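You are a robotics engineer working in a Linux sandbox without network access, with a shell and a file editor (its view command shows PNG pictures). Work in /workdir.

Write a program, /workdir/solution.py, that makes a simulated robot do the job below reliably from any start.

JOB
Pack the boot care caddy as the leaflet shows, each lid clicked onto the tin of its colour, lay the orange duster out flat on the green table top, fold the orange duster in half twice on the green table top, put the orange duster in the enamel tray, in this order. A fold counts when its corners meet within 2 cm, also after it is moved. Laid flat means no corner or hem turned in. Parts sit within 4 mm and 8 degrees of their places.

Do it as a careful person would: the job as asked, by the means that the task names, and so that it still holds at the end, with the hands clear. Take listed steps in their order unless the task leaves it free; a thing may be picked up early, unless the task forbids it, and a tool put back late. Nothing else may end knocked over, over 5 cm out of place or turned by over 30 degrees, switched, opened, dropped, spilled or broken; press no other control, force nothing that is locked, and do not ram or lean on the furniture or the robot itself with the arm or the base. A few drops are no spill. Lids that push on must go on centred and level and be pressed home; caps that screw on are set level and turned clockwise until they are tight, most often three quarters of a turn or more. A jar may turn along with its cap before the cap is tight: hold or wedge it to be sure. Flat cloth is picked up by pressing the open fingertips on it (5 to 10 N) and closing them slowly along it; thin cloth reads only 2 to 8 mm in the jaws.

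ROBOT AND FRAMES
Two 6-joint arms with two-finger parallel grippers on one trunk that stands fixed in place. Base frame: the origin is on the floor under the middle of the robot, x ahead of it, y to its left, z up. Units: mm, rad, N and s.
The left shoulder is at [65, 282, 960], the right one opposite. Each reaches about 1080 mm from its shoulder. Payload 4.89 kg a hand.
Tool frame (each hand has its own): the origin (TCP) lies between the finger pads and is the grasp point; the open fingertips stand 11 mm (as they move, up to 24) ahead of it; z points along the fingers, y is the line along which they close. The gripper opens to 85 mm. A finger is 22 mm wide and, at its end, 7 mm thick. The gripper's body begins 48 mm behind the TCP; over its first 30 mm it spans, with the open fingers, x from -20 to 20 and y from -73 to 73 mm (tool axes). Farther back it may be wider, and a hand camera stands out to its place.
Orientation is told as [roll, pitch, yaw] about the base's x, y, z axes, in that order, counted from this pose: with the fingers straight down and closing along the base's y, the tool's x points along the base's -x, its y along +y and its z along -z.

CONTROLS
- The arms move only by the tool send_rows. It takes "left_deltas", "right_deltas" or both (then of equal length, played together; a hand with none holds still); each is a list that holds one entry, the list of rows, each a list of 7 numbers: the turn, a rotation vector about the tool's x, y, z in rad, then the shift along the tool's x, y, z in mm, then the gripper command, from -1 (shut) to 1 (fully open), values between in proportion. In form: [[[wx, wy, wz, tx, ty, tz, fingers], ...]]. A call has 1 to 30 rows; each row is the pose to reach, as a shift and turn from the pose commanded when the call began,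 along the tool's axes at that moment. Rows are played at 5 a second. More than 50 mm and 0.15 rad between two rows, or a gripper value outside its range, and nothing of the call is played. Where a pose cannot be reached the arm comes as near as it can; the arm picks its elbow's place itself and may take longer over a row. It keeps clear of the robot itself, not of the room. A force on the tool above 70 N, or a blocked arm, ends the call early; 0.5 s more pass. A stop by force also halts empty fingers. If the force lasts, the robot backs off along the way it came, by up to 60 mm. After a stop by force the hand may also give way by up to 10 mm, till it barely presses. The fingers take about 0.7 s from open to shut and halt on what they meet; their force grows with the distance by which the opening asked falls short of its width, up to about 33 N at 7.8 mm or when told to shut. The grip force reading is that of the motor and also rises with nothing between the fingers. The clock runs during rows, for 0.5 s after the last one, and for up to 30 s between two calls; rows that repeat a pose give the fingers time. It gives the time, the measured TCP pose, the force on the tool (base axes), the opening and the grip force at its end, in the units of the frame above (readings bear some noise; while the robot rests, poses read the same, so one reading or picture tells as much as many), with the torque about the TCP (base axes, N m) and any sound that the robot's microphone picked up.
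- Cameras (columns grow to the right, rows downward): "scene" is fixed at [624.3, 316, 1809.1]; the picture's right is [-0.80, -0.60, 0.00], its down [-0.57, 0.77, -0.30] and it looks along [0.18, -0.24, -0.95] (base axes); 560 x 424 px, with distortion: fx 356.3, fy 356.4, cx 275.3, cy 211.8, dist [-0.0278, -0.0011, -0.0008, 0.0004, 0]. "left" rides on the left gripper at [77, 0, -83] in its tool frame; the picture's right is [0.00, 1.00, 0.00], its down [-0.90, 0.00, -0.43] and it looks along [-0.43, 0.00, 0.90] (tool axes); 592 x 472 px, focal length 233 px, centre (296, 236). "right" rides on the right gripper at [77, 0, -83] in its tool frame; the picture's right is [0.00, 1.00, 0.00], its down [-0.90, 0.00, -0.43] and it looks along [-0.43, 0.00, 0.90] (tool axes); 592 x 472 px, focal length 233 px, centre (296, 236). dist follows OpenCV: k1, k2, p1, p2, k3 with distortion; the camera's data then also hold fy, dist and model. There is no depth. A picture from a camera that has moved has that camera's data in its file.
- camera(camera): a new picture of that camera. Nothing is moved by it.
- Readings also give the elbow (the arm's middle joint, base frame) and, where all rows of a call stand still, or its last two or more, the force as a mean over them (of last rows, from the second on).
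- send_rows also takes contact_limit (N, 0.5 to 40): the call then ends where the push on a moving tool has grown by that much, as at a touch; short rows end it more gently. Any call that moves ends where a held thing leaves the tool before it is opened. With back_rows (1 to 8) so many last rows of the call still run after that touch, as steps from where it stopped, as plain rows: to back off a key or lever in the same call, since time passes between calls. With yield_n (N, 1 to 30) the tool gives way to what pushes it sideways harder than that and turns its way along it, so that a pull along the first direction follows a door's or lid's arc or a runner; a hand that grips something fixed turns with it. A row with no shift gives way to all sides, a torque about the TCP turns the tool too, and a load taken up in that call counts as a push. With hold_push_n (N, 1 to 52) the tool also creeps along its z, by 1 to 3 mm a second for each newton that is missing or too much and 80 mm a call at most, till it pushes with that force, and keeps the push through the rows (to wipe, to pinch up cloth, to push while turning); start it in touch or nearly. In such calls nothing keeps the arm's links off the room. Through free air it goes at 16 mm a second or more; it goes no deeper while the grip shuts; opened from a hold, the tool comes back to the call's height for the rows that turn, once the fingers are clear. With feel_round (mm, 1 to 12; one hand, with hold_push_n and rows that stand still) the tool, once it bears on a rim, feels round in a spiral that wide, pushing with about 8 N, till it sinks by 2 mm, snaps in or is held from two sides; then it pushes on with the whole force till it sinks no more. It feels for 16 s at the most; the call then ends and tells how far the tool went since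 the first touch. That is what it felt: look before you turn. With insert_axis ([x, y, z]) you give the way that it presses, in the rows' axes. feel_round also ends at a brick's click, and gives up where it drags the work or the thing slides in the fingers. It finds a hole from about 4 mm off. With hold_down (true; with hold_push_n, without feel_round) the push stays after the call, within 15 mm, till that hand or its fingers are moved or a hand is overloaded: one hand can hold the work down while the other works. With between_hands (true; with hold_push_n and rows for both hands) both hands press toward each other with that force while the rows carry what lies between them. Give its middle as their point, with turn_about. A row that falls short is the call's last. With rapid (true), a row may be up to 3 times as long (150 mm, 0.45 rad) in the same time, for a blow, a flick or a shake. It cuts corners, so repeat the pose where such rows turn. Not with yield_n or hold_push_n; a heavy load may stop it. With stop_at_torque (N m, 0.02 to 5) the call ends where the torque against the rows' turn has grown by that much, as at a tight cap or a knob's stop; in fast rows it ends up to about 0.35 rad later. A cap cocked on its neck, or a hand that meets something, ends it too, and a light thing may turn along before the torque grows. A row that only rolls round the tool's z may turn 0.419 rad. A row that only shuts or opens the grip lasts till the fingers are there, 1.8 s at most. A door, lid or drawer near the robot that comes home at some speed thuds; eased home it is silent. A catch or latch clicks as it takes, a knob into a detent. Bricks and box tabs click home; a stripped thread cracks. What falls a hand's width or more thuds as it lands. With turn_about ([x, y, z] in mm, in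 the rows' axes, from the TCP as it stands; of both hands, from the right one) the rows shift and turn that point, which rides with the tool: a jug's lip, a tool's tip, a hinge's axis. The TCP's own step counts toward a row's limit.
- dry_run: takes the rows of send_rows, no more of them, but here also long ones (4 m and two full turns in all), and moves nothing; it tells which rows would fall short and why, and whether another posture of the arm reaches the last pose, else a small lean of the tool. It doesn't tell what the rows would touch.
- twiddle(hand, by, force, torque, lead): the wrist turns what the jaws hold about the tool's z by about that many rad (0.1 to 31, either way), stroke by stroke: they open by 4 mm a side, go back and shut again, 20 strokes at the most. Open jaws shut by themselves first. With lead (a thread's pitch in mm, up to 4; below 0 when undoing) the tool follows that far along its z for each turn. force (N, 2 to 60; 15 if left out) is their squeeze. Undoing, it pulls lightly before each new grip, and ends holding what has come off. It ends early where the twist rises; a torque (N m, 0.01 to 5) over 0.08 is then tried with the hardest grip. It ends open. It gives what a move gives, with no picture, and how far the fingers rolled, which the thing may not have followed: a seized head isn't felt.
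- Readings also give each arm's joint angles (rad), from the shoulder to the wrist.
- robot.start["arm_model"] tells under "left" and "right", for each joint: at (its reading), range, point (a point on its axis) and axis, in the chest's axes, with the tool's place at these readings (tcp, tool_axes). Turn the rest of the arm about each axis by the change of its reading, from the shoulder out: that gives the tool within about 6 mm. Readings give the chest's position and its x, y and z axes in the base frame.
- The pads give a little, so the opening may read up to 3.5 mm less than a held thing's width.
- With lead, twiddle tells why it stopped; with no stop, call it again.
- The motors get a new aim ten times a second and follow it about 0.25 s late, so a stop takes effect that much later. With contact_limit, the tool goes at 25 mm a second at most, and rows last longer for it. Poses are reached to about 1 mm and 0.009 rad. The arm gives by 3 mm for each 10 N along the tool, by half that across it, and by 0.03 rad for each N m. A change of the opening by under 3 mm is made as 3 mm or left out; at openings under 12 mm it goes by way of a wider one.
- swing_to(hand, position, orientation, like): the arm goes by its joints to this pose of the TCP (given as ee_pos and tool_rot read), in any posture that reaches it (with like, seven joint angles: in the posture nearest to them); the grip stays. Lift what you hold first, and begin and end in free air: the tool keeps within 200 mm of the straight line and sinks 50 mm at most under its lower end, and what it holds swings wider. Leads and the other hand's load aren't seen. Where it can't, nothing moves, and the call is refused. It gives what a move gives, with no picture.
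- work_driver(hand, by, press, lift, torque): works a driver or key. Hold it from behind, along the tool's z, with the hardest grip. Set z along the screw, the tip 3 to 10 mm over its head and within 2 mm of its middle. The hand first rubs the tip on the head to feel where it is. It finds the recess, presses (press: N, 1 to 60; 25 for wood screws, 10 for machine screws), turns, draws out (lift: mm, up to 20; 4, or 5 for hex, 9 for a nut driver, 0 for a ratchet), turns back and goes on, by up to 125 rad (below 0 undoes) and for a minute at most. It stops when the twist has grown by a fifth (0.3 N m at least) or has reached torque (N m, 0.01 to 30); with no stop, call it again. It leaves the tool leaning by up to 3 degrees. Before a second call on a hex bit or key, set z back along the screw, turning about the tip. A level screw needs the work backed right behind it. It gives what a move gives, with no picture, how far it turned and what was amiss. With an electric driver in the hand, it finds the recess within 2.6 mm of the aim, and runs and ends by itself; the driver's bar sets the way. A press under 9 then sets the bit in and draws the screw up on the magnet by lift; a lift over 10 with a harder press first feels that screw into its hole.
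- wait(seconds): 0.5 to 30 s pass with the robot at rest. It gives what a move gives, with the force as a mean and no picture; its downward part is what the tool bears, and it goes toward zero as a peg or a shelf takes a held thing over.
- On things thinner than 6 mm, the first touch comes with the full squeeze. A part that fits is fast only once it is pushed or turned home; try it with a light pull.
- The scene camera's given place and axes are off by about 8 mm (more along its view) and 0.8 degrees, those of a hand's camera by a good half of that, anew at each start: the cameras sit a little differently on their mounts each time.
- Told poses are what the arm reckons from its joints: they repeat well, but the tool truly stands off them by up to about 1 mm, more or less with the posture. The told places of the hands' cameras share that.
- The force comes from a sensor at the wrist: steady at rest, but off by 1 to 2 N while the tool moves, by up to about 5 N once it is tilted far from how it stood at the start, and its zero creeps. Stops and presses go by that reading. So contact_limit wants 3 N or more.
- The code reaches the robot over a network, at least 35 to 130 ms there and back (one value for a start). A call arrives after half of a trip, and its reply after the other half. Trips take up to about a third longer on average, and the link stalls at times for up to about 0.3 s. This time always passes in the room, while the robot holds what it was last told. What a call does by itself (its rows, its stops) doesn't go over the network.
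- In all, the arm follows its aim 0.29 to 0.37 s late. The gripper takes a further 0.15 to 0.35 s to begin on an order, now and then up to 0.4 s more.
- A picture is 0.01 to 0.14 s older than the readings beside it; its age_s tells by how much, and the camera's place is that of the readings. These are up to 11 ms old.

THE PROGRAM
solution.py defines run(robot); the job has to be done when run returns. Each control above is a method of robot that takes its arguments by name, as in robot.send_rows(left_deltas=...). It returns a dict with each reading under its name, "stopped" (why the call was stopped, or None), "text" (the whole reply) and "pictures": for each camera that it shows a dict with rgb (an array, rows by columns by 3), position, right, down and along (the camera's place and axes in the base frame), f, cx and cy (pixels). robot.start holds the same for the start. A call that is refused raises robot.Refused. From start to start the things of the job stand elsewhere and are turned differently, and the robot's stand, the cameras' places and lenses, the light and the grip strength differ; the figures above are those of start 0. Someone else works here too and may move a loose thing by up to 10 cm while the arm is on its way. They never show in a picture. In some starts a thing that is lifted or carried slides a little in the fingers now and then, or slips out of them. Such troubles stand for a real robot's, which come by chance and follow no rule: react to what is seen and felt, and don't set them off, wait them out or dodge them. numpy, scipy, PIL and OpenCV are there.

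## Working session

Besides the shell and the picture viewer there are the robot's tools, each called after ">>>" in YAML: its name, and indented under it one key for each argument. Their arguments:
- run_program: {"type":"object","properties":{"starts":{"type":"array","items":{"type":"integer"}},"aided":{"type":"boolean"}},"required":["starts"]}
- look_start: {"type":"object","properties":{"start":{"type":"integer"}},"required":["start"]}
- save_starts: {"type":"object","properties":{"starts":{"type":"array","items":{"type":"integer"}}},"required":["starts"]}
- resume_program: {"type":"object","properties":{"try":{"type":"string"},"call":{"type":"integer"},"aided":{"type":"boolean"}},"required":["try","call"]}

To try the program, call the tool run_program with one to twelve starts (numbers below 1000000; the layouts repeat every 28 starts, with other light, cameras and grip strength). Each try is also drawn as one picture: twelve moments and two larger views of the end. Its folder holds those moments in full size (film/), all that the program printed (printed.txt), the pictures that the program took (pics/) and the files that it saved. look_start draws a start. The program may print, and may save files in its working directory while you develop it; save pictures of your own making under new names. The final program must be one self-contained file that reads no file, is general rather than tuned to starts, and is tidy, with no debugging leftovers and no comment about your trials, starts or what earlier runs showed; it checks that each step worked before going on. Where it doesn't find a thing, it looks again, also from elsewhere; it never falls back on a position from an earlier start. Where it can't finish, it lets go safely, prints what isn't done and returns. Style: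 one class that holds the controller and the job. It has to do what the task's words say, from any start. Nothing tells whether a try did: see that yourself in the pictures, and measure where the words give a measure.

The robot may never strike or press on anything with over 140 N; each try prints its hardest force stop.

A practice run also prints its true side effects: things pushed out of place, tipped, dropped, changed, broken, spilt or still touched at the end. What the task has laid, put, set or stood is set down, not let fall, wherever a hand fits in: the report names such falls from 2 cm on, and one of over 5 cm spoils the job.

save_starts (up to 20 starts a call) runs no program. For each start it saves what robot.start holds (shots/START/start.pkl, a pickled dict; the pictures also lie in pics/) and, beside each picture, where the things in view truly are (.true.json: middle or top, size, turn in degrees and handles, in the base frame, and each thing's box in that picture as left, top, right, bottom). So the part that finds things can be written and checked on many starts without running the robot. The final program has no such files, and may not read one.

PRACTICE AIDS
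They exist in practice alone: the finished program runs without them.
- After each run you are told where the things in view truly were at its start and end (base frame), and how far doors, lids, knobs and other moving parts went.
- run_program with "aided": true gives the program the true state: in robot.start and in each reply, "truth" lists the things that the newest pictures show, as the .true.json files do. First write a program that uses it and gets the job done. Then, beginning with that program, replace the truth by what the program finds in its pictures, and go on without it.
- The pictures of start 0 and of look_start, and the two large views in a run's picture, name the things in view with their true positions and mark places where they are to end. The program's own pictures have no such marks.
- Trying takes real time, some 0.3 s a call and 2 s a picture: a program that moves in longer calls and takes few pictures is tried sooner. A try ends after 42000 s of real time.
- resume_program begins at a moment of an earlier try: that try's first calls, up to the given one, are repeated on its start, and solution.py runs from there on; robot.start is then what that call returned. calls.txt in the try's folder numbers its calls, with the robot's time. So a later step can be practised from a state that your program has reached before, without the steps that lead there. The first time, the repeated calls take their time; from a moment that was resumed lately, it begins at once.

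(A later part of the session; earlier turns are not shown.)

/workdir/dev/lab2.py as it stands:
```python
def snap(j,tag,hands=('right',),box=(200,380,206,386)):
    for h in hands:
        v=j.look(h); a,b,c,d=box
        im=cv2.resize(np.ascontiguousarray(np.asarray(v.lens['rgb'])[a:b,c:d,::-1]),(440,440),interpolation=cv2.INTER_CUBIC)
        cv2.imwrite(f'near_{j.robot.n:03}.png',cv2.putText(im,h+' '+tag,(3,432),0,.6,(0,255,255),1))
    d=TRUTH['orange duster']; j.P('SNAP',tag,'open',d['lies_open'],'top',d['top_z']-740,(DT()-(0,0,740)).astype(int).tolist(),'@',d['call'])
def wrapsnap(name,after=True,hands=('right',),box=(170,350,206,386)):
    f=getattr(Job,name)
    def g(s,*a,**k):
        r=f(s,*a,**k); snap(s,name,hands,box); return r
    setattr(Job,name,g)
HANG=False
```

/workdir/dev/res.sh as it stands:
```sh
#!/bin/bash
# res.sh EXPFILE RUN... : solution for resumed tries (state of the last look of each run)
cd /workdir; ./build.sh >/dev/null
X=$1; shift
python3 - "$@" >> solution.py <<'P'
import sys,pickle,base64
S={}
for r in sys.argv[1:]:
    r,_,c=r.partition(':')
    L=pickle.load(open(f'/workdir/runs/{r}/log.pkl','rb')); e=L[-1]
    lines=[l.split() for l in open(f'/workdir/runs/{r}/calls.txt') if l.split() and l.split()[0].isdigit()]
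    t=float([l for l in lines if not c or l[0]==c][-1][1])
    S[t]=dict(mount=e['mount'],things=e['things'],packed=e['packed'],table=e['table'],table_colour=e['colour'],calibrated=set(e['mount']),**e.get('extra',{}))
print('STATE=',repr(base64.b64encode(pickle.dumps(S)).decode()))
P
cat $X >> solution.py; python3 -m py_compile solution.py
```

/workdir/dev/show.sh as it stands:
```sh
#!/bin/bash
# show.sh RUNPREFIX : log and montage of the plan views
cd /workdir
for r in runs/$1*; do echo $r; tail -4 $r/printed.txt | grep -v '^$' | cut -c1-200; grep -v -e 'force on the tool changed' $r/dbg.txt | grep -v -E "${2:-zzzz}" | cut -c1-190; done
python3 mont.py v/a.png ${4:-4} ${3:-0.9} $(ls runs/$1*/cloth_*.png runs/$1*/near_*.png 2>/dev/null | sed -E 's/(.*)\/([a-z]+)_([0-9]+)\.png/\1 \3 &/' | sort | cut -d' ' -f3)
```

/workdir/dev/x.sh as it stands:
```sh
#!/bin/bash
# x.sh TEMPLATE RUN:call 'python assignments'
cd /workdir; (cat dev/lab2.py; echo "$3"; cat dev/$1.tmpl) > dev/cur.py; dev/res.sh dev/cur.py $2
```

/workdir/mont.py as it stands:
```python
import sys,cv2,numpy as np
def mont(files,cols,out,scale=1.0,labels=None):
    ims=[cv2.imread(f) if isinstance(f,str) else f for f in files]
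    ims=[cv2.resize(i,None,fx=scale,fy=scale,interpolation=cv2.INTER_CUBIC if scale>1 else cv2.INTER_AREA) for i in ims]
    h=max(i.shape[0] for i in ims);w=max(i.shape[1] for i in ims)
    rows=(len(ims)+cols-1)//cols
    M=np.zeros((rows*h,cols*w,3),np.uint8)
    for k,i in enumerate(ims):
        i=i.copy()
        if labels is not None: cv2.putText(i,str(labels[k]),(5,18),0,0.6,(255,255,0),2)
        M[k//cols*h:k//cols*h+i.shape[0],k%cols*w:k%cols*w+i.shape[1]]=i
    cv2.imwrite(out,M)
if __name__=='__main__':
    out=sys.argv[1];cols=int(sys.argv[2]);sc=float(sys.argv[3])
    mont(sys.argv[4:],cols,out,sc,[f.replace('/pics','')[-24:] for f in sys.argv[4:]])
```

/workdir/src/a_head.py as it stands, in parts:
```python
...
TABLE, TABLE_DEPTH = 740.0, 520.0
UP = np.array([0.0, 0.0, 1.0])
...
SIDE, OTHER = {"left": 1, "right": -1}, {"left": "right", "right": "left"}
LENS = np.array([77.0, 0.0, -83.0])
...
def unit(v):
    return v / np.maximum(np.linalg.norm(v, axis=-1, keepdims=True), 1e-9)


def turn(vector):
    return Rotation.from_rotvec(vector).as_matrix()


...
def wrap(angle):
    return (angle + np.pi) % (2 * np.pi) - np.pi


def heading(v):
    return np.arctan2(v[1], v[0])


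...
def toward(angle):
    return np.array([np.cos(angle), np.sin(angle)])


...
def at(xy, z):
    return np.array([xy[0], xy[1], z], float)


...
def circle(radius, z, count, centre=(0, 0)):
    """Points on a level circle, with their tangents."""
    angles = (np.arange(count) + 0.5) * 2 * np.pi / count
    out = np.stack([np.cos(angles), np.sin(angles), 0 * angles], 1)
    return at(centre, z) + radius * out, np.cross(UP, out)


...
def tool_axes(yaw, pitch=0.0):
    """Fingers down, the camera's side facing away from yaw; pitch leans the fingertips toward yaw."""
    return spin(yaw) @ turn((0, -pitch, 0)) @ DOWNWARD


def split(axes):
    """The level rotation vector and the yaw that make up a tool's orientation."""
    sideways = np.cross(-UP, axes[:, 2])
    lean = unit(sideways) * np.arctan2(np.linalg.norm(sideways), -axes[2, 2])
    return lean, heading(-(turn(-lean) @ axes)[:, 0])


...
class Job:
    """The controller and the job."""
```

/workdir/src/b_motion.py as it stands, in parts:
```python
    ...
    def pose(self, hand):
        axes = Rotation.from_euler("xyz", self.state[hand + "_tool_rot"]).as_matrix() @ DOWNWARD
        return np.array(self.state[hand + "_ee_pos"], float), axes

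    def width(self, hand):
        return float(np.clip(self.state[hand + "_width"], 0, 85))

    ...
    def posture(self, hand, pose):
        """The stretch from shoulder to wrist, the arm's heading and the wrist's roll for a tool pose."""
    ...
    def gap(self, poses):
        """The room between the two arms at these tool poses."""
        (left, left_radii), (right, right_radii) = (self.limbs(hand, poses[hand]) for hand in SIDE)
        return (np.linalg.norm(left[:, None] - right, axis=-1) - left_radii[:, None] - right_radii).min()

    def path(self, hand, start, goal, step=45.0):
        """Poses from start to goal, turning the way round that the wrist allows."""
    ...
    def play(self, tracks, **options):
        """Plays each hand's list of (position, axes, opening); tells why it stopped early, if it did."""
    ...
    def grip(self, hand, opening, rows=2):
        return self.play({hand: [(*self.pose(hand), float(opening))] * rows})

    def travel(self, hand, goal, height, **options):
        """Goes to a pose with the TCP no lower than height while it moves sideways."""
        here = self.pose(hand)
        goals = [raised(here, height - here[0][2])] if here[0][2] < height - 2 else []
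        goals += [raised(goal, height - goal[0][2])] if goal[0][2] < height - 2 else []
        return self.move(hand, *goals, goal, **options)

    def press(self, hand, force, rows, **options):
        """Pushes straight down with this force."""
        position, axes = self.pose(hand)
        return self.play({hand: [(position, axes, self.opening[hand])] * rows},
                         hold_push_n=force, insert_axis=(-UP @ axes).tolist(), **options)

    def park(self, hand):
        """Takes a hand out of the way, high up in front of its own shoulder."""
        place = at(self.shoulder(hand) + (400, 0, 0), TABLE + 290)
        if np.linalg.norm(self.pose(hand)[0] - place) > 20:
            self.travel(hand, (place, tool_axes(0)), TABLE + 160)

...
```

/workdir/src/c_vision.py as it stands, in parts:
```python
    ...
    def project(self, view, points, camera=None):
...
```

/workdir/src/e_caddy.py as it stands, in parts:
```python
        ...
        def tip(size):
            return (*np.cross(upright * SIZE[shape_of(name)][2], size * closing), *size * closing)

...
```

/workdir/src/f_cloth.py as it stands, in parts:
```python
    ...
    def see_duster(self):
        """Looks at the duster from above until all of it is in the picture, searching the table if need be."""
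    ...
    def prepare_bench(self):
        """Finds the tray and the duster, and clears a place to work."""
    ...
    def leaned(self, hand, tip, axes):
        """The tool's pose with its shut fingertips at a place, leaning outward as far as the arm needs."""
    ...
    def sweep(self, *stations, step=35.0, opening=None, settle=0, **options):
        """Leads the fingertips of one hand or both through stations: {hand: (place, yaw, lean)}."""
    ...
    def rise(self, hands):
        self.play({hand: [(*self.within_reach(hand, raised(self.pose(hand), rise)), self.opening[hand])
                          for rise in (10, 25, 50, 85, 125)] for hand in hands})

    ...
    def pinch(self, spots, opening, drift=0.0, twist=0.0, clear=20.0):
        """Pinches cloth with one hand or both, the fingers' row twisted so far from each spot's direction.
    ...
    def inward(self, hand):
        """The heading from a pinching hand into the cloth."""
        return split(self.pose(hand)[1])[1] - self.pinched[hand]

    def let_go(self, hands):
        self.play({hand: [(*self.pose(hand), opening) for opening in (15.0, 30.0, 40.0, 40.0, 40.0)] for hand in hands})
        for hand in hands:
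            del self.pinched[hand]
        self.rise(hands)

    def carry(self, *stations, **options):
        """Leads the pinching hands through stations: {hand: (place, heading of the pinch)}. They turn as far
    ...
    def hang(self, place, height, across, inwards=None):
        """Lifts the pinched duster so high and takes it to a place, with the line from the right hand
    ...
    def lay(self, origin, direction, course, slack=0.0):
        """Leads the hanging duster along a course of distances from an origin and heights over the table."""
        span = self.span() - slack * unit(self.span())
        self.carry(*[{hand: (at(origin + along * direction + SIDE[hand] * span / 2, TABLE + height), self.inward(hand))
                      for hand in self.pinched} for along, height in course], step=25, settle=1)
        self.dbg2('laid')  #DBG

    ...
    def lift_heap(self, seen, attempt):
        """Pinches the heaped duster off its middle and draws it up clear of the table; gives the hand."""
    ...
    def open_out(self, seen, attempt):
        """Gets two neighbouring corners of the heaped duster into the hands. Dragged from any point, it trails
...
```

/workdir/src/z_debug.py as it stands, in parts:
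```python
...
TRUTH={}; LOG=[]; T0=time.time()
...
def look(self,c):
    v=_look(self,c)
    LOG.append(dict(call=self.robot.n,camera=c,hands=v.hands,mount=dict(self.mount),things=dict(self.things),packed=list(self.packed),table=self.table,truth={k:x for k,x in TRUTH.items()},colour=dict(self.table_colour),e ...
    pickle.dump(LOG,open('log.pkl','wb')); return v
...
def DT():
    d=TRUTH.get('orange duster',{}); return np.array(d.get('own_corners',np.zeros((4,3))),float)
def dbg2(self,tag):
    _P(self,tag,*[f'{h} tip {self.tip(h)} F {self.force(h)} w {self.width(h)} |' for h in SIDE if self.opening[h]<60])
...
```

```bash
cd /workdir && cat > dev/x17.tmpl <<'E'
def side(j,tag,h='left'):
    v=j.look(h)
    im=cv2.resize(np.ascontiguousarray(np.asarray(v.lens['rgb'])[60:460,96:496,::-1]),(440,440),interpolation=cv2.INTER_CUBIC)
    cv2.imwrite(f'near_{j.robot.n:03}.png',cv2.putText(im,tag,(3,432),0,.6,(0,255,255),1))
    rep(j,tag)
def rep(j,tag):
    d=TRUTH['orange duster']; o=np.mean([j.tip(h) for h in j.pinched],0)
    j.P('SNAP',tag,(DT()-o).astype(int).tolist(),'@',d['call'],[j.width(h) for h in j.pinched])
def scene(j,tag):
    v=j.look('scene'); o=np.mean([j.tip(h) for h in j.pinched],0); u,w=j.project(v,o-(0,0,100)).astype(int)
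    im=cv2.resize(np.ascontiguousarray(np.asarray(v.lens['rgb'])[max(w-90,0):w+90,max(u-90,0):u+90,::-1]),(440,440),interpolation=cv2.INTER_CUBIC)
    cv2.imwrite(f'near_{j.robot.n:03}.png',cv2.putText(im,tag,(3,432),0,.6,(0,255,255),1)); rep(j,tag)
def shake(j,offs):
    j.play({h:[(j.pose(h)[0]+o,j.pose(h)[1],0.0) for o in np.array(offs,float)] for h in j.pinched},rapid=True)
def experiment(j):
    j.prepare_bench(); seen=j.see_duster()
    first=j.lift_heap(seen,0); second=OTHER[first]
    c=j.bench.centre+(-20,-80)
    j.carry({first:(at(c,TABLE+420),j.inward(first))},settle=2)
    ax=tool_axes(-np.pi/2+0.5,0.95); eye=at(c-340*toward(-np.pi/2+0.5),TABLE+290)
    j.travel('left',(eye-ax@LENS,ax),TABLE+200,settle=2)
    side(j,'hang'); j.robot.wait(seconds=5); side(j,'5s')
    shake(j,[(0,0,100),(0,0,0)]*3+[(0,0,0)]*2); side(j,'vert'); j.robot.wait(seconds=1); side(j,'vert+1')
    shake(j,[(60,0,0),(-60,0,0)]*3+[(0,0,0)]*1); side(j,'hor'); j.robot.wait(seconds=2); side(j,'hor+2')
    shake(j,[(-140,0,0),(-140,0,0),(0,0,0),(0,0,0)]*2); side(j,'hor2'); j.robot.wait(seconds=2); side(j,'hor2+2')
    j.park('left')
    j.lift_heap=lambda *a:first
    j.open_out(seen,0)
    edge, ahead, aside = j.bench.edge, j.bench.ahead, j.bench.aside
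    place=edge+150*ahead
    j.hang(place,350,heading(aside),{hand: heading(-s*aside) for hand,s in SIDE.items()})
    j.carry({hand:(at(place+SIDE[hand]*135*aside,TABLE+350),j.inward(hand)) for hand in SIDE},contact_limit=4)
    j.lay(place,ahead,[(0,350)],slack=10)
    scene(j,'taut'); j.robot.wait(seconds=3); scene(j,'3s')
    shake(j,[(0,0,100),(0,0,0)]*3+[(0,0,0)]*2); j.robot.wait(seconds=1); scene(j,'vert+1')
    shake(j,[(-140,0,0),(-140,0,0),(0,0,0),(0,0,0)]*2); scene(j,'hor2'); j.robot.wait(seconds=2); scene(j,'hor2+2')
    j.lay(edge,ahead,[(275,330),(275,262),(185,205),(45,22)]); j.let_go(list(SIDE)); j.duster=j.bench.centre; j.see_duster()
E
dev/x.sh x17 008_start115:156 ''
```

```text
(no output)
```

>>> resume_program:
  try: "008_start115"
  call: 156
  aided: true

```text
start 115: the program ran to its end; ended at 399 s after 65 calls; force stops 0; side effects: bc cloth is still touched; picture: runs/045_start115/film.png
truly, at the start (base frame, mm): boot care caddy middle [936.0, 190.0, 753.0], turned 76.0 degrees; black polish tin middle [743.0, 296.0, 757.0], turned -90.0 degrees; red polish tin middle [744.0, 192.0, 757.0], turned -102.0 degrees; green polish tin middle [711.0, 374.0, 757.0], turned -86.0 degrees; black shoe brush middle [812.0, 224.0, 757.0], turned -83.0 degrees; yellow shoe brush middle [817.0, 342.0, 757.0], turned -87.0 degrees; leather oil bottle middle [828.0, -19.0, 777.0], turned 43.0 degrees; black tin lid middle [785.0, 71.0, 746.0], turned -173.0 degrees; red tin lid middle [631.0, 355.0, 746.0], turned 164.0 degrees; green tin lid middle [669.0, 270.0, 746.0], turned 100.0 degrees; orange duster middle [950.0, -360.0, 761.0], its own corners [[1054.0, -294.0, 753.0], [1027.0, -343.0, 751.0], [846.0, -359.0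, 741.0], [910.0, -263.0, 745.0]], 28% lying open; green table top top [850.0, -260.0, 740.0], turned -90.0 degrees; tray top [717.0, -239.0, 744.0], turned -96.0 degrees; enamel tray middle [717.0, -239.0, 752.0], turned -96.0 degrees; roller wing nut middle [790.0, -725.0, 883.0], turned -90.0 degrees; end collar middle [790.0, -725.0, 866.0], turned -90.0 degrees
truly, at the end (base frame, mm): boot care caddy middle [982.0, 197.0, 753.0], turned 90.0 degrees; black polish tin middle [961.0, 104.0, 769.0], turned -85.0 degrees; red polish tin middle [960.0, 173.0, 769.0], turned -84.0 degrees; green polish tin middle [959.0, 240.0, 769.0], turned -92.0 degrees; black shoe brush middle [1016.0, 136.0, 769.0], turned 90.0 degrees; yellow shoe brush middle [1016.0, 260.0, 769.0], turned -89.0 degrees; leather oil bottle middle [960.0, 300.0, 789.0], turned 133.0 degrees; black tin lid middle [961.0, 104.0, 783.0], turned -155.0 degrees; red tin lid middle [960.0, 173.0, 783.0], turned -166.0 degrees; green tin lid middle [959.0, 240.0, 783.0], turned 142.0 degrees; orange duster middle [790.0, 54.0, 750.0], its own corners [[698.0, 36.0, 740.0], [775.0, 175.0, 741.0], [706.0, 35.0, 751.0], [877.0, -43.0, 770.0]], 36% lying open; green table top top [850.0, -260.0, 740.0], turned -90.0 degrees; enamel tray middle [717.0, -239.0, 752.0], turned -96.0 degrees; leaflet middle [1167.0, 188.0, 873.0], turned -88.0 degrees
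 clear):
                  ^^^^^^^^^^^^^^^^^^^^^^^^^^^^^^^^^^^^^^^^^^^^^
  File "solution.py", line 1328, in pinch
    if not self.play({hand: [(self.pose(hand)[0] + at(inward, 0) * (opening - width) * drift, self.pose(hand)[1], width)
           ~~~~~~~~~^^^^^^^^^^^^^^^^^^^^^^^^^^^^^^^^^^^^^^^^^^^^^^^^^^^^^^^^^^^^^^^^^^^^^^^^^^^^^^^^^^^^^^^^^^^^^^^^^^^^
                             for width in widths] for hand, (_, inward, _) in spots.items()}, hold_push_n=6.0):
                             ^^^^^^^^^^^^^^^^^^^^^^^^^^^^^^^^^^^^^^^^^^^^^^^^^^^^^^^^^^^^^^^^^^^^^^^^^^^^^^^^^
  File "solution.py", line 302, in play
    raise RuntimeError("the arms would meet")
RuntimeError: the arms would meet
```

```bash
cd /workdir; dev/show.sh 045 'TRAY|stance' 0.8 5
```

```text
runs/045_start115
  File "solution.py", line 302, in play
    raise RuntimeError("the arms would meet")
RuntimeError: the arms would meet
  8 t=275 r=458 bench [592.  -0.] 169.4188611915427 -34.04030003590708
 10 t=284 r=470 pushed
 13 t=287 r=475  caddy ('sup 0.81 shown 0.44', 'err [-0.7 -0.5  0. ] yaw 0.1 tilt 0.0/0 @13')
 17 t=294 r=484 bench [592.  44.] 8.360579780509394 25.0
 20 t=302 r=494 CLOTH area 27793 centre [ 944.1 -358.2] cut False open 0.28 top 806.0 [[1054, -294, 753], [1027, -343, 751], [846, -359, 741], [910, -263, 745]] @ 20
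 24 t=309 r=511 pressed right tip [ 908.1 -300.6  741.3] F [-1.   1.2  4.9] w 48.4 |
 25 t=313 r=534 pinched right tip [ 906.3 -322.8  744.3] F [1.  4.5 5.9] w 4.9 |
 30 t=324 r=603 SNAP hang [[98, -19, -235], [0, -1, -302], [-84, 49, -110], [-3, 18, -7]] @ 30 [4.3]
 32 t=330 r=642 SNAP 5s [[99, -19, -235], [1, 0, -302], [-82, 51, -110], [-3, 18, -7]] @ 32 [4.3]
 34 t=332 r=650 SNAP vert [[99, -21, -235], [3, 0, -303], [-85, 52, -109], [-2, 18, -7]] @ 34 [4.3]
 36 t=333 r=659 SNAP vert+1 [[99, -20, -235], [2, 0, -302], [-83, 50, -110], [-2, 18, -7]] @ 36 [4.3]
 38 t=334 r=665 SNAP hor [[99, -19, -235], [1, -1, -303], [-83, 51, -111], [-3, 19, -7]] @ 38 [4.3]
 40 t=337 r=681 SNAP hor+2 [[99, -20, -235], [1, 0, -303], [-83, 50, -111], [-3, 18, -7]] @ 40 [4.3]
 42 t=344 r=714 SNAP hor2 [[91, -23, -237], [-12, -5, -302], [-80, 45, -115], [-4, 18, -8]] @ 42 [4.3]
 44 t=346 r=730 SNAP hor2+2 [[99, -22, -235], [2, 0, -303], [-90, 48, -110], [-4, 18, -8]] @ 44 [4.3]
 45 t=349 r=745 site 17.0214642183941 [808 -52] -65.00000000000003 30.994401656329842
 47 t=359 r=800 laid right tip [809.5 -51.9 753.2] F [-0.2  1.   0.5] w 4.0 |
 49 t=362 r=829 CLOTH area 28646 centre [768.   45.5] cut True open 0.31 top 782.0 [[825, 118, 741], [711, 187, 741], [669, 32, 741], [810, -34, 760]] @ 49
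 53 t=370 r=872 pressed left tip [734.4 151.  737.8] F [-1.2  0.7  7.6] w 48.8 | right tip [809.4 -51.8 753.4] F [0.4 1.2 0.6] w 4.0 |
 54 t=373 r=897 pinched left tip [747.  131.8 741.1] F [-1.2  2.8  6.6] w 2.9 | right tip [809.4 -51.8 753.3] F [0.3 1.  0.6] w 4.0 |
 57 t=384 r=954 laid left tip [783.7 162.7 751.7] F [-0.9  0.6  0.5] w 2.9 | right tip [861.2 -14.1 753.3] F [-0.5  0.5  0.9] w 4.0 |
 61 t=390 r=1013 CLOTH area 33944 centre [788.1  59.3] cut True open 0.37 top 779.0 [[706, 37, 741], [775, 175, 741], [707, 32, 763], [877, -38, 776]] @ 61
 65 t=399 r=1086 pressed left tip [783.5 162.8 751.8] F [-0.6  1.   0.5] w 2.9 | right tip [710.6  52.2 741.2] F [-0.3 -0.7  8. ] w 49.1 |
```

View /workdir/v/a.png

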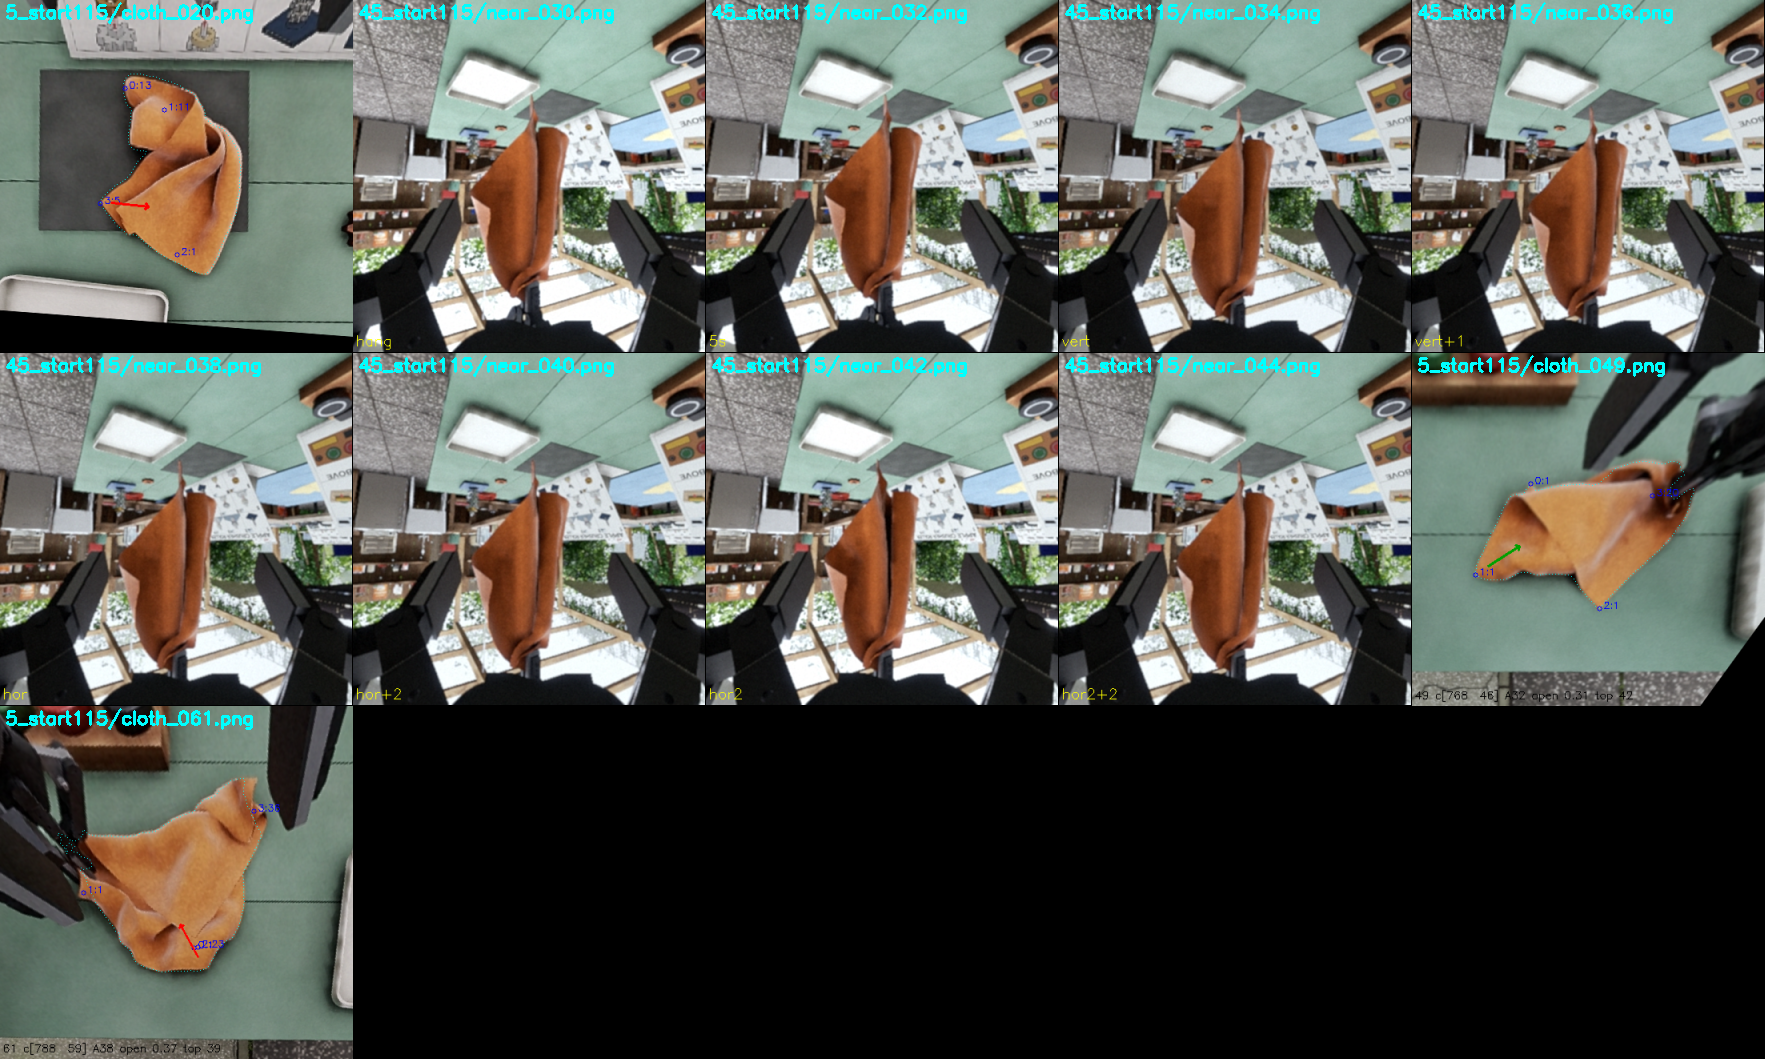

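```bash
cd /workdir && cat > dev/stroke.inc <<'E'
def stroke(j,pin,start,end,force=3.0,opening=0.0,across=False,pitch=0.0):
    pin,start,end=(np.array(p,float) for p in (pin,start,end))
    u=unit(end-start); hand='left' if u@j.bench.aside>0 else 'right'; other=OTHER[hand]
    away=unit(-u-0.8*SIDE[hand]*j.bench.aside)
    sp=(heading(-away),0.45*np.cross(at(-away,0),UP))
    ss=(heading(-u)+(SIDE[hand]*np.pi/2*(1 if across else 0)),pitch*np.cross(at(-u,0),UP))
    if abs(j.posture(hand,(at(start,TABLE),tool_axes(ss[0])))[2])>2.5: ss=(ss[0]+np.pi,ss[1])
    j.P('stroke',hand,pin,start,end,'gap',j.gap({other:j.leaned(other,at(pin,TABLE),turn(sp[1])@tool_axes(sp[0])),hand:j.leaned(hand,at(start,TABLE),turn(ss[1])@tool_axes(ss[0]))}))
    j.park(hand)
    j.sweep({other:(at(pin,TABLE+120),*sp)},{other:(at(pin,TABLE+25),*sp)},step=45,opening=0,settle=1)
    j.sweep({other:(at(pin,TABLE+3),*sp)},contact_limit=5)
    j.press(other,15,4,hold_down=True)
    j.sweep({hand:(at(start,TABLE+120),*ss)},{hand:(at(start,TABLE+20),*ss)},step=45,opening=opening,settle=1)
    j.sweep({hand:(at(start,TABLE+2),*ss)},contact_limit=4)
    j.press(hand,force,3); j.dbg2('down')
    n=int(np.linalg.norm(end-start)/12)+1; p,a=j.pose(hand)
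    j.play({hand:[(p+at(end-start,0)*min(k/n,1),a,opening) for k in range(1,n+2)]},hold_push_n=force,insert_axis=(-UP@a).tolist())
    j.dbg2('stroked')
    j.rise([hand]); j.rise([other]); j.park(hand)
E
cat dev/stroke.inc > dev/x18.tmpl; cat >> dev/x18.tmpl <<'E'
def experiment(j):
    j.duster=np.array([740.,70.]); j.see_duster()
    for a in S:
        stroke(j,*a); j.see_duster()
E
grep -E '^20[35] ' runs/044_start196/dbg.txt | cut -c1-200; grep -E '^ *20[3-6] ' runs/044_start196/calls.txt
dev/x.sh x18 044_start196:205 'S=[((800,120),(830,40),(870,-105)),((750,120),(750,40),(750,-105)),((720,120),(690,45),(620,-95))]'
```

```text
203 t=368 r=1126 CLOTH area 61869 centre [721.   74.2] cut True open 0.7 top 777.0 [[669, -66, 741], [625, 162, 741], [863, 181, 741], [847, -9, 762]] @ 203
205 t=369 r=1129 CLOTH area 61612 centre [721.2  73.6] cut False open 0.7 top 777.0 [[669, -66, 741], [625, 162, 741], [863, 181, 741], [847, -9, 762]] @ 205
205 t=369 r=1129 frame -1.2 284 259 fill 0.837 miss 47 blunt [0.8 3.6 0.5 1.2] [ 93.  80.  92. 129.]
205 t=369 r=1129 ROUND done 0 open 0.7 top 37.0 pairs [188. 192. 232. 239. 281. 314.]
205 t=369 r=1129 hem [853.7 -56.6] [860.9 180.2] 237 10 81
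205 t=369 r=1129 hem [860.9 180.2] [621.5 191.3] 240 7 83
205 t=369 r=1129 hem [621.5 191.3] [667.1 -64.3] 260 66 123
205 t=369 r=1129 stance {'left': (-51, 0), 'right': (36, 0)} 1
203 368.1 s camera
204 369.4 s send_rows
205 369.5 s camera
206 371.6 s send_rows
```

>>> resume_program:
  try: "044_start196"
  call: 205
  aided: true

```text
start 196: the program ran to its end; ended at 453 s after 38 calls; force stops 0; side effects: none; picture: runs/046_start196/film.png
truly, at the start (base frame, mm): boot care caddy middle [956.0, 351.0, 753.0], turned -92.0 degrees; black polish tin middle [733.0, 222.0, 757.0], turned 140.0 degrees; red polish tin middle [790.0, 25.0, 757.0], turned -13.0 degrees; green polish tin middle [745.0, 407.0, 757.0], turned 74.0 degrees; black shoe brush middle [941.0, 154.0, 757.0], turned -108.0 degrees; yellow shoe brush middle [823.0, 306.0, 757.0], turned -99.0 degrees; leather oil bottle middle [871.0, 130.0, 777.0], turned -4.0 degrees; black tin lid middle [667.0, 135.0, 746.0], turned -94.0 degrees; red tin lid middle [646.0, 439.0, 746.0], turned 39.0 degrees; green tin lid middle [693.0, 322.0, 746.0], turned -125.0 degrees; orange duster middle [941.0, -319.0, 763.0], its own corners [[997.0, -248.0, 744.0], [1008.0, -305.0, 750.0], [828.0, -340.0, 741.0], [893.0, -220.0, 747.0]], 28% lying open; green table top top [850.0, -210.0, 740.0], turned -90.0 degrees; tray top [726.0, -229.0, 744.0], turned -95.0 degrees; enamel tray middle [726.0, -229.0, 752.0], turned -95.0 degrees
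truly, at the end (base frame, mm): boot care caddy middle [957.0, 351.0, 753.0], turned -92.0 degrees; black polish tin middle [981.0, 443.0, 769.0], turned 144.0 degrees; red polish tin middle [979.0, 374.0, 769.0], turned 15.0 degrees; green polish tin middle [978.0, 307.0, 769.0], turned 66.0 degrees; black shoe brush middle [923.0, 415.0, 769.0], turned -92.0 degrees; yellow shoe brush middle [920.0, 291.0, 769.0], turned -92.0 degrees; leather oil bottle middle [974.0, 247.0, 789.0], turned 12.0 degrees; black tin lid middle [981.0, 443.0, 783.0], turned -55.0 degrees; red tin lid middle [979.0, 374.0, 783.0], turned 67.0 degrees; green tin lid middle [978.0, 307.0, 783.0], turned -85.0 degrees; orange duster middle [664.0, -61.0, 755.0], its own corners [[610.0, -110.0, 741.0], [600.0, 18.0, 748.0], [662.0, 101.0, 741.0], [790.0, -133.0, 770.0]], 45% lying open; green table top top [850.0, -210.0, 740.0], turned -90.0 degrees; tray top [727.0, -229.0, 744.0], turned -95.0 degrees; enamel tray middle [727.0, -229.0, 752.0], turned -95.0 degrees; end collar middle [790.0, -675.0, 866.0], turned -90.0 degrees
```

```bash
cd /workdir; dev/show.sh 046 'TRAY|stance' 0.9 4
```

```text
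runs/046_start196
  2 t=371 r=1055 CLOTH area 62129 centre [721.3  73.9] cut False open 0.7 top 777.0 [[669, -66, 741], [625, 162, 741], [863, 181, 741], [847, -9, 762]] @ 2
  2 t=371 r=1055 stroke right [800. 120.] [830.  40.] [ 870. -105.] gap 34.82698373041592
  8 t=385 r=1105 down left tip [800.5 120.2 745.2] F [-2.8  1.2 15. ] w 0.0 | right tip [830.6  40.1 739.9] F [0.3 0.1 2.6] w 0.0 |
  9 t=389 r=1124 stroked left tip [800.8 119.7 745.2] F [-1.6  0.3 14.5] w 0.0 | right tip [ 870.2 -105.5  738.1] F [-0.5  2.5  3.8] w 0.0 |
 14 t=399 r=1147 CLOTH area 61515 centre [724.   70.7] cut False open 0.69 top 776.0 [[669, -66, 741], [622, 163, 741], [867, 175, 741], [855, -30, 756]] @ 14
 14 t=399 r=1148 stroke right [750. 120.] [750.  40.] [ 750. -105.] gap 30.052478819220312
 20 t=413 r=1192 down left tip [750.8 120.3 744. ] F [-2.   1.3 15.7] w 0.0 | right tip [750.1  39.8 739.4] F [0.3 0.  1.7] w 0.0 |
 21 t=416 r=1210 stroked left tip [750.9 120.1 744.1] F [-1.6  0.7 15.7] w 0.0 | right tip [ 750.4 -104.2  739.9] F [1.1 3.4 3.8] w 0.0 |
 26 t=426 r=1240 CLOTH area 62255 centre [703.5   1.7] cut False open 0.67 top 787.0 [[648, -80, 741], [614, 159, 746], [852, 93, 741], [793, -134, 769]] @ 26
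 26 t=426 r=1240 stroke right [720. 120.] [690.  45.] [620. -95.] gap 30.609521296796714
 32 t=440 r=1286 down left tip [720.9 120.  745. ] F [-2.3  0.8 14.2] w 0.0 | right tip [689.7  45.1 740.4] F [ 0.3 -0.5  1.1] w 0.0 |
 33 t=444 r=1311 stroked left tip [719.8 116.4 745.2] F [-3.3 -8.6 14.7] w 0.0 | right tip [621.7 -90.9 741. ] F [ 6.5 14.1  2.8] w 0.0 |
 38 t=453 r=1335 CLOTH area 41495 centre [674.6 -54.3] cut False open 0.45 top 791.0 [[610, -110, 741], [600, 18, 748], [662, 101, 741], [790, -133, 770]] @ 38
```

View /workdir/v/a.png

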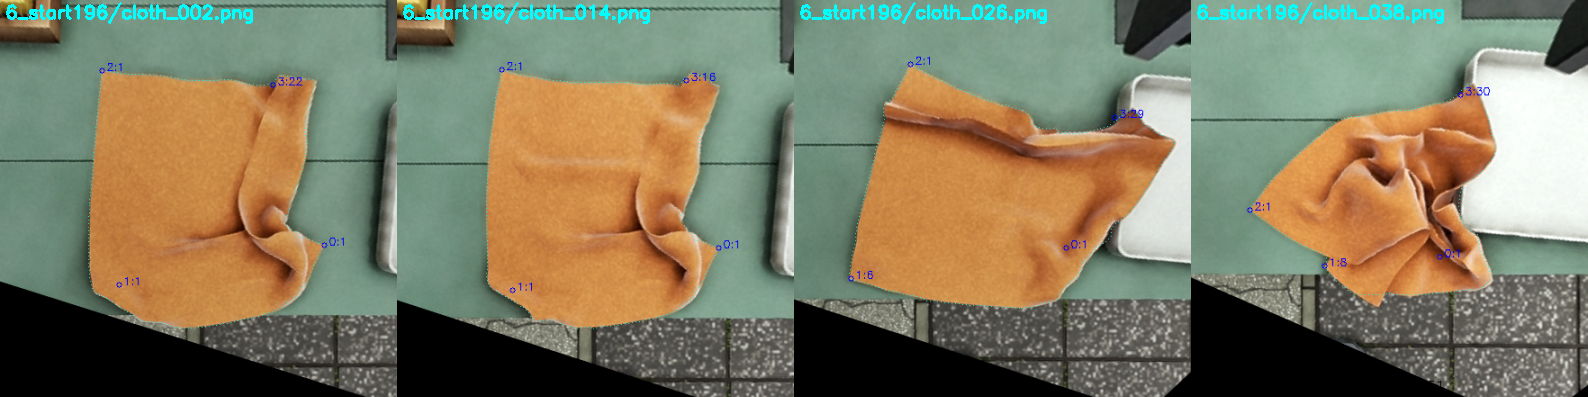

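```bash
cd /workdir && ls shots/0 shots/0/pics 2>/dev/null | head -20; python3 - <<'E'
import glob,cv2,numpy as np,sys
sys.path.insert(0,'.')
from mont import mont
fs=[glob.glob(f'shots/{k}/**/*scene.png',recursive=True)[0] for k in range(28)]
mont(fs,7,'v/a.png',0.46,list(range(28)))
E
```

```text
shots/0:
pics
start.pkl

shots/0/pics:
000_left.json
000_left.png
000_left.true.json
000_right.json
000_right.png
000_right.true.json
000_scene.json
000_scene.png
000_scene.true.json
```

View /workdir/v/a.png

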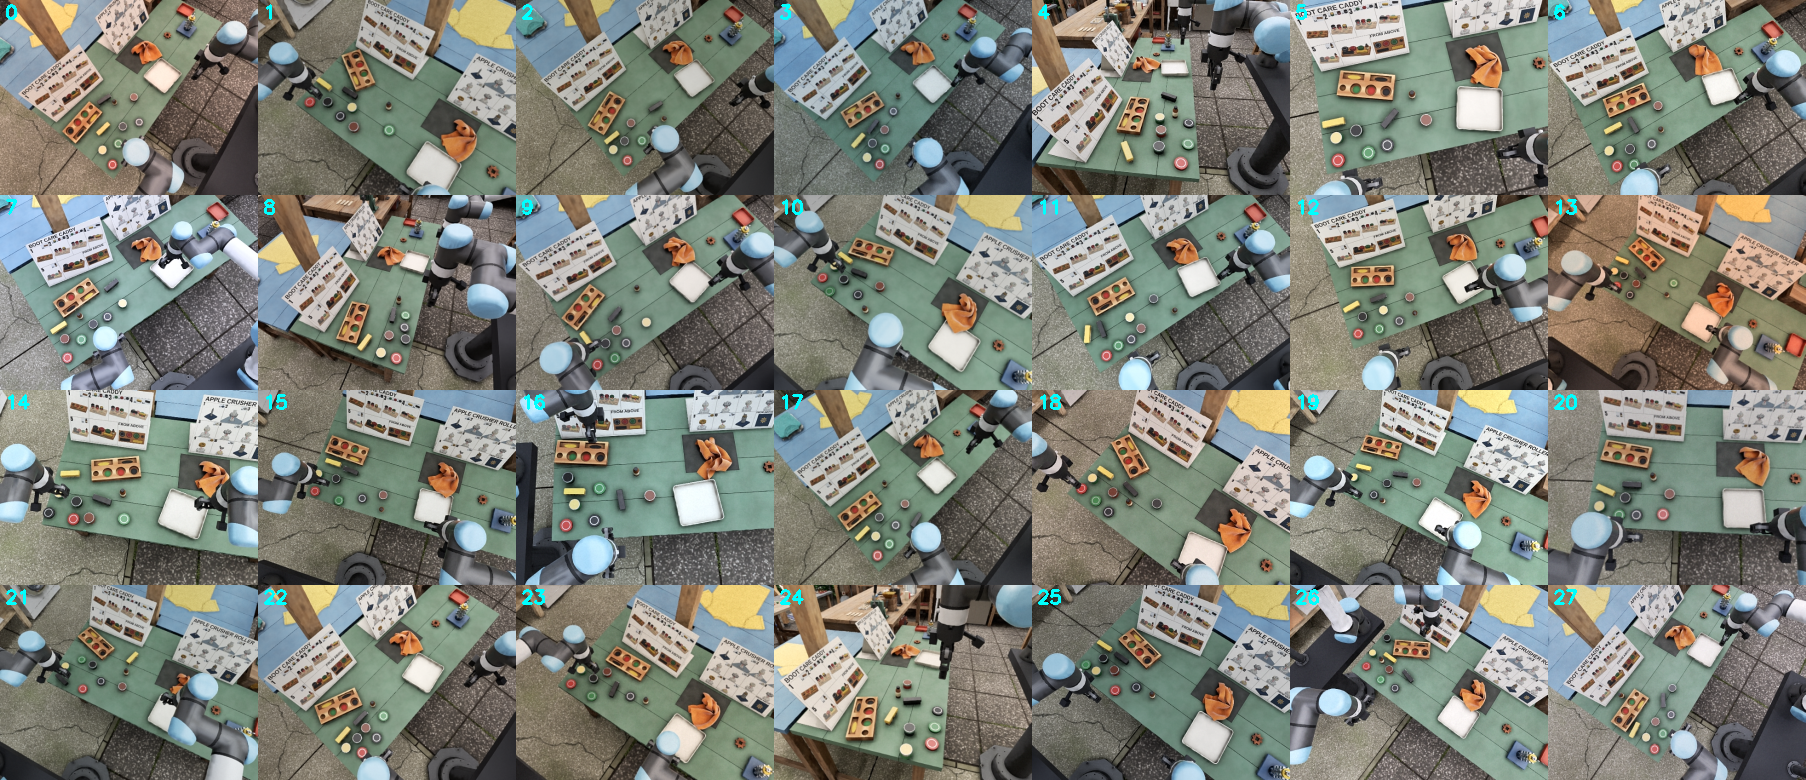

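```bash
cd /workdir && cat > dev/nip.inc <<'E'
def raw(j,v,tag,box=(36,436,96,496)):
    a,b,c,d=box
    im=np.ascontiguousarray(np.asarray(v.lens['rgb'])[:,:,::-1]).copy()
    for k,q in enumerate(DT()): cv2.circle(im,tuple(j.project(v,q).round().astype(int).tolist()),3,(255,0,0),1)
    im=cv2.resize(im[a:b,c:d],(440,440),interpolation=cv2.INTER_CUBIC)[::-1,::-1].copy()
    cv2.imwrite(f'near_{j.robot.n:03}.png',cv2.putText(im,tag,(3,432),0,.6,(0,255,255),1))
    j.P('SNAP',tag,(DT()-(0,0,740)).astype(int).tolist(),'@',TRUTH['orange duster']['call'],[j.width(h) for h in SIDE])
def look_edge(j,hand,place):
    ax=tool_axes(heading(j.bench.ahead)-0.35*SIDE[hand],0.3)
    pose=at(place,TABLE)-ax@(230*np.array([-0.43,0,0.9])+LENS),ax
    j.travel(hand,pose,TABLE+100,opening=85,settle=2)
    v=j.look(hand); raw(j,v,'edge'); return v
def nip(j,hand,tip,inward):
    side,ahead=SIDE[hand],j.bench.ahead
    a=np.clip(wrap(heading(inward)-heading(ahead)),-0.7,0.7); u=toward(heading(ahead)+a)
    over=(j.bench.edge-tip[:2])@ahead
    depth=min(30,(over-4-11*abs(np.sin(a)))/np.cos(a))
    stance=heading(u)+side*np.pi/2,1.45*np.cross(at(u,0),UP)
    goal=at(tip[:2]+depth*u,TABLE+1)
    j.P('nip',hand,tip,'over',over,'depth',depth,'a',np.degrees(a))
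    j.sweep({hand:(goal-at(75*u,0),*stance)},step=45,opening=70,settle=2)
    raw(j,j.look(hand),'before')
    j.sweep({hand:(goal,*stance)},contact_limit=8)
    raw(j,j.look(hand),'at')
    j.grip(hand,0,4); j.dbg2('nipped')
    j.pinched[hand]=side*np.pi/2
    raw(j,j.look(hand),'shut')
def tail(j,hand):
    other=OTHER[hand]; place=j.bench.edge+60*SIDE[hand]*j.bench.aside
    for _ in range(5):
        look_edge(j,hand,place)
        c=DT(); out=(j.bench.edge-c[:,:2])@j.bench.ahead
        ln=np.where(out>-20,np.hypot(out,np.minimum(c[:,2]-740,0)),out); k=ln.argmax()
        place=c[k,:2]+out[k]*j.bench.ahead; u=unit(j.tip(other)[:2]-place)
        j.P('tail',k,ln[k],c[k])
        if ln[k]<55: break
        j.carry({other:(j.tip(other)+at(u,0)*(ln[k]-42)/(u@j.bench.ahead),j.inward(other))},step=15,settle=1)
    nip(j,hand,c[k],u)
E
cat dev/nip.inc > dev/x19.tmpl; cat >> dev/x19.tmpl <<'E'
Job.check_grip=lambda s:None
def experiment(j):
    j.duster=np.array([740.,70.]); j.see_duster(); j.park('left')
    edge,ahead,aside=j.bench.edge,j.bench.ahead,j.bench.aside
    j.pinch({'right':(np.array([835.,90.]),np.array([-1.,0.]),0.0)},48)
    h='right'; p=j.tip(h); inw=j.inward(h)
    start=edge+70*aside; u=toward(heading(ahead)-0.4)
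    j.carry({h:(at(p,TABLE+170),inw)},{h:(at(p,TABLE+380),inw)},{h:(at(start-45*ahead,TABLE+380),inw)},settle=1)
    j.carry({h:(at(start-45*ahead,TABLE+130),inw)},{h:(at(start+40*u,TABLE+70),inw)},{h:(at(start+180*u,TABLE+25),inw)},step=25,settle=1)
    tail(j,'left')
    g=j.tip('left'); st=(heading(ahead)+np.pi/2,0.5*np.cross(at(-aside,0),UP))
    j.sweep({'left':(g+(0,0,60),split(j.pose('left')[1])[1],split(j.pose('left')[1])[0])},{'left':(at(edge+100*ahead+150*aside,TABLE+270),*st),}, step=25)
    j.dbg2('up'); raw(j,j.look('left'),'up')
    for n in range(2):
        j.sweep({'left':(j.tip('left')+at(60*aside,0),*st)},contact_limit=5); j.dbg2('pull'); raw(j,j.look('left'),'pull')
E
dev/x.sh x19 044_start196:205 ''
```

```text
(no output)
```

>>> resume_program:
  try: "044_start196"
  call: 205
  aided: true

```text
start 196: the program ran to its end; ended at 428 s after 27 calls; force stops 0; side effects: bc cloth is still touched; picture: runs/047_start196/film.png
truly, at the start (base frame, mm): boot care caddy middle [956.0, 351.0, 753.0], turned -92.0 degrees; black polish tin middle [733.0, 222.0, 757.0], turned 140.0 degrees; red polish tin middle [790.0, 25.0, 757.0], turned -13.0 degrees; green polish tin middle [745.0, 407.0, 757.0], turned 74.0 degrees; black shoe brush middle [941.0, 154.0, 757.0], turned -108.0 degrees; yellow shoe brush middle [823.0, 306.0, 757.0], turned -99.0 degrees; leather oil bottle middle [871.0, 130.0, 777.0], turned -4.0 degrees; black tin lid middle [667.0, 135.0, 746.0], turned -94.0 degrees; red tin lid middle [646.0, 439.0, 746.0], turned 39.0 degrees; green tin lid middle [693.0, 322.0, 746.0], turned -125.0 degrees; orange duster middle [941.0, -319.0, 763.0], its own corners [[997.0, -248.0, 744.0], [1008.0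, -305.0, 750.0], [828.0, -340.0, 741.0], [893.0, -220.0, 747.0]], 28% lying open; green table top top [850.0, -210.0, 740.0], turned -90.0 degrees; tray top [726.0, -229.0, 744.0], turned -95.0 degrees; enamel tray middle [726.0, -229.0, 752.0], turned -95.0 degrees
truly, at the end (base frame, mm): boot care caddy middle [957.0, 351.0, 753.0], turned -92.0 degrees; black polish tin middle [981.0, 443.0, 769.0], turned 144.0 degrees; red polish tin middle [979.0, 374.0, 769.0], turned 15.0 degrees; green polish tin middle [978.0, 307.0, 769.0], turned 66.0 degrees; black shoe brush middle [923.0, 415.0, 769.0], turned -92.0 degrees; yellow shoe brush middle [920.0, 291.0, 769.0], turned -92.0 degrees; leather oil bottle middle [974.0, 247.0, 789.0], turned 12.0 degrees; black tin lid middle [981.0, 443.0, 783.0], turned -55.0 degrees; red tin lid middle [979.0, 374.0, 783.0], turned 67.0 degrees; green tin lid middle [978.0, 307.0, 783.0], turned -85.0 degrees; orange duster middle [710.0, 31.0, 746.0], its own corners [[555.0, 109.0, 731.0], [589.0, 84.0, 742.0], [886.0, 82.0, 741.0], [705.0, 51.0, 741.0]], 42% lying open; tray top [727.0, -229.0, 744.0], turned -95.0 degrees; enamel tray middle [727.0, -229.0, 752.0], turned -95.0 degrees; leaflet middle [1165.0, 236.0, 873.0], turned -98.0 degrees
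```

```bash
cd /workdir; dev/show.sh 047 'TRAY|stance' 0.9 4
```

```text
runs/047_start196
  2 t=371 r=3 CLOTH area 62211 centre [721.2  74. ] cut False open 0.7 top 777.0 [[669, -66, 741], [625, 162, 741], [863, 181, 741], [847, -9, 762]] @ 2
  7 t=384 r=24 pressed right tip [835.4  99.2 738.3] F [ 0.2 -0.7  3.7] w 47.9 |
  8 t=393 r=75 pinched right tip [835.8  99.7 740.9] F [-1.1 -0.9  6.2] w 2.4 |
 12 t=406 r=152 SNAP edge [[559, 127, -138], [595, 104, -96], [784, 127, 1], [602, 90, 1]] @ 12 [85.0, 2.4]
 12 t=406 r=152 tail 0 141.89080308462562 [559. 127. 602.]
 15 t=410 r=183 SNAP edge [[555, 109, -9], [588, 84, 2], [886, 82, 1], [705, 51, 1]] @ 15 [85.0, 2.4]
 15 t=410 r=183 tail 0 38.078865529319565 [555. 109. 731.]
 15 t=410 r=183 nip left [555. 109. 731.] over 37.00000000000002 depth 30 a -20.720171313054234
 17 t=414 r=204 SNAP before [[555, 109, -9], [588, 84, 2], [886, 82, 1], [705, 51, 1]] @ 17 [70.4, 2.4]
 19 t=415 r=211 SNAP at [[555, 109, -9], [588, 84, 2], [886, 82, 1], [705, 51, 1]] @ 19 [70.4, 2.4]
 20 t=418 r=225 nipped left tip [528.5 123.3 756.6] F [-2.9  3.8  4.7] w 0.0 | right tip [857.7   8.5 764.2] F [0.6 0.4 0.2] w 2.4 |
 21 t=418 r=225 SNAP shut [[555, 109, -9], [588, 84, 2], [886, 82, 1], [705, 51, 1]] @ 21 [0.0, 2.4]
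 22 t=422 r=250 up left tip [ 691.4  202.4 1010.7] F [-0.6  1.5  0.3] w 0.0 | right tip [857.9   8.4 764.2] F [0.1 0.3 0. ] w 2.4 |
 23 t=422 r=251 SNAP up [[555, 109, -9], [589, 84, 2], [886, 82, 1], [705, 51, 1]] @ 23 [0.0, 2.4]
 24 t=425 r=269 pull left tip [ 691.   262.  1010.1] F [-0.8  0.8  1.1] w 0.0 | right tip [857.7   8.5 764.3] F [0.  0.1 0.2] w 2.4 |
 25 t=425 r=269 SNAP pull [[555, 109, -9], [589, 84, 2], [886, 82, 1], [705, 51, 1]] @ 25 [0.0, 2.4]
 26 t=428 r=287 pull left tip [ 691.3  322.2 1010.3] F [-0.8  0.6  0.8] w 0.0 | right tip [857.7   8.5 764.3] F [-0.2  0.1  0.1] w 2.4 |
 27 t=428 r=288 SNAP pull [[555, 109, -9], [589, 84, 2], [886, 82, 1], [705, 51, 1]] @ 27 [0.0, 2.4]
```

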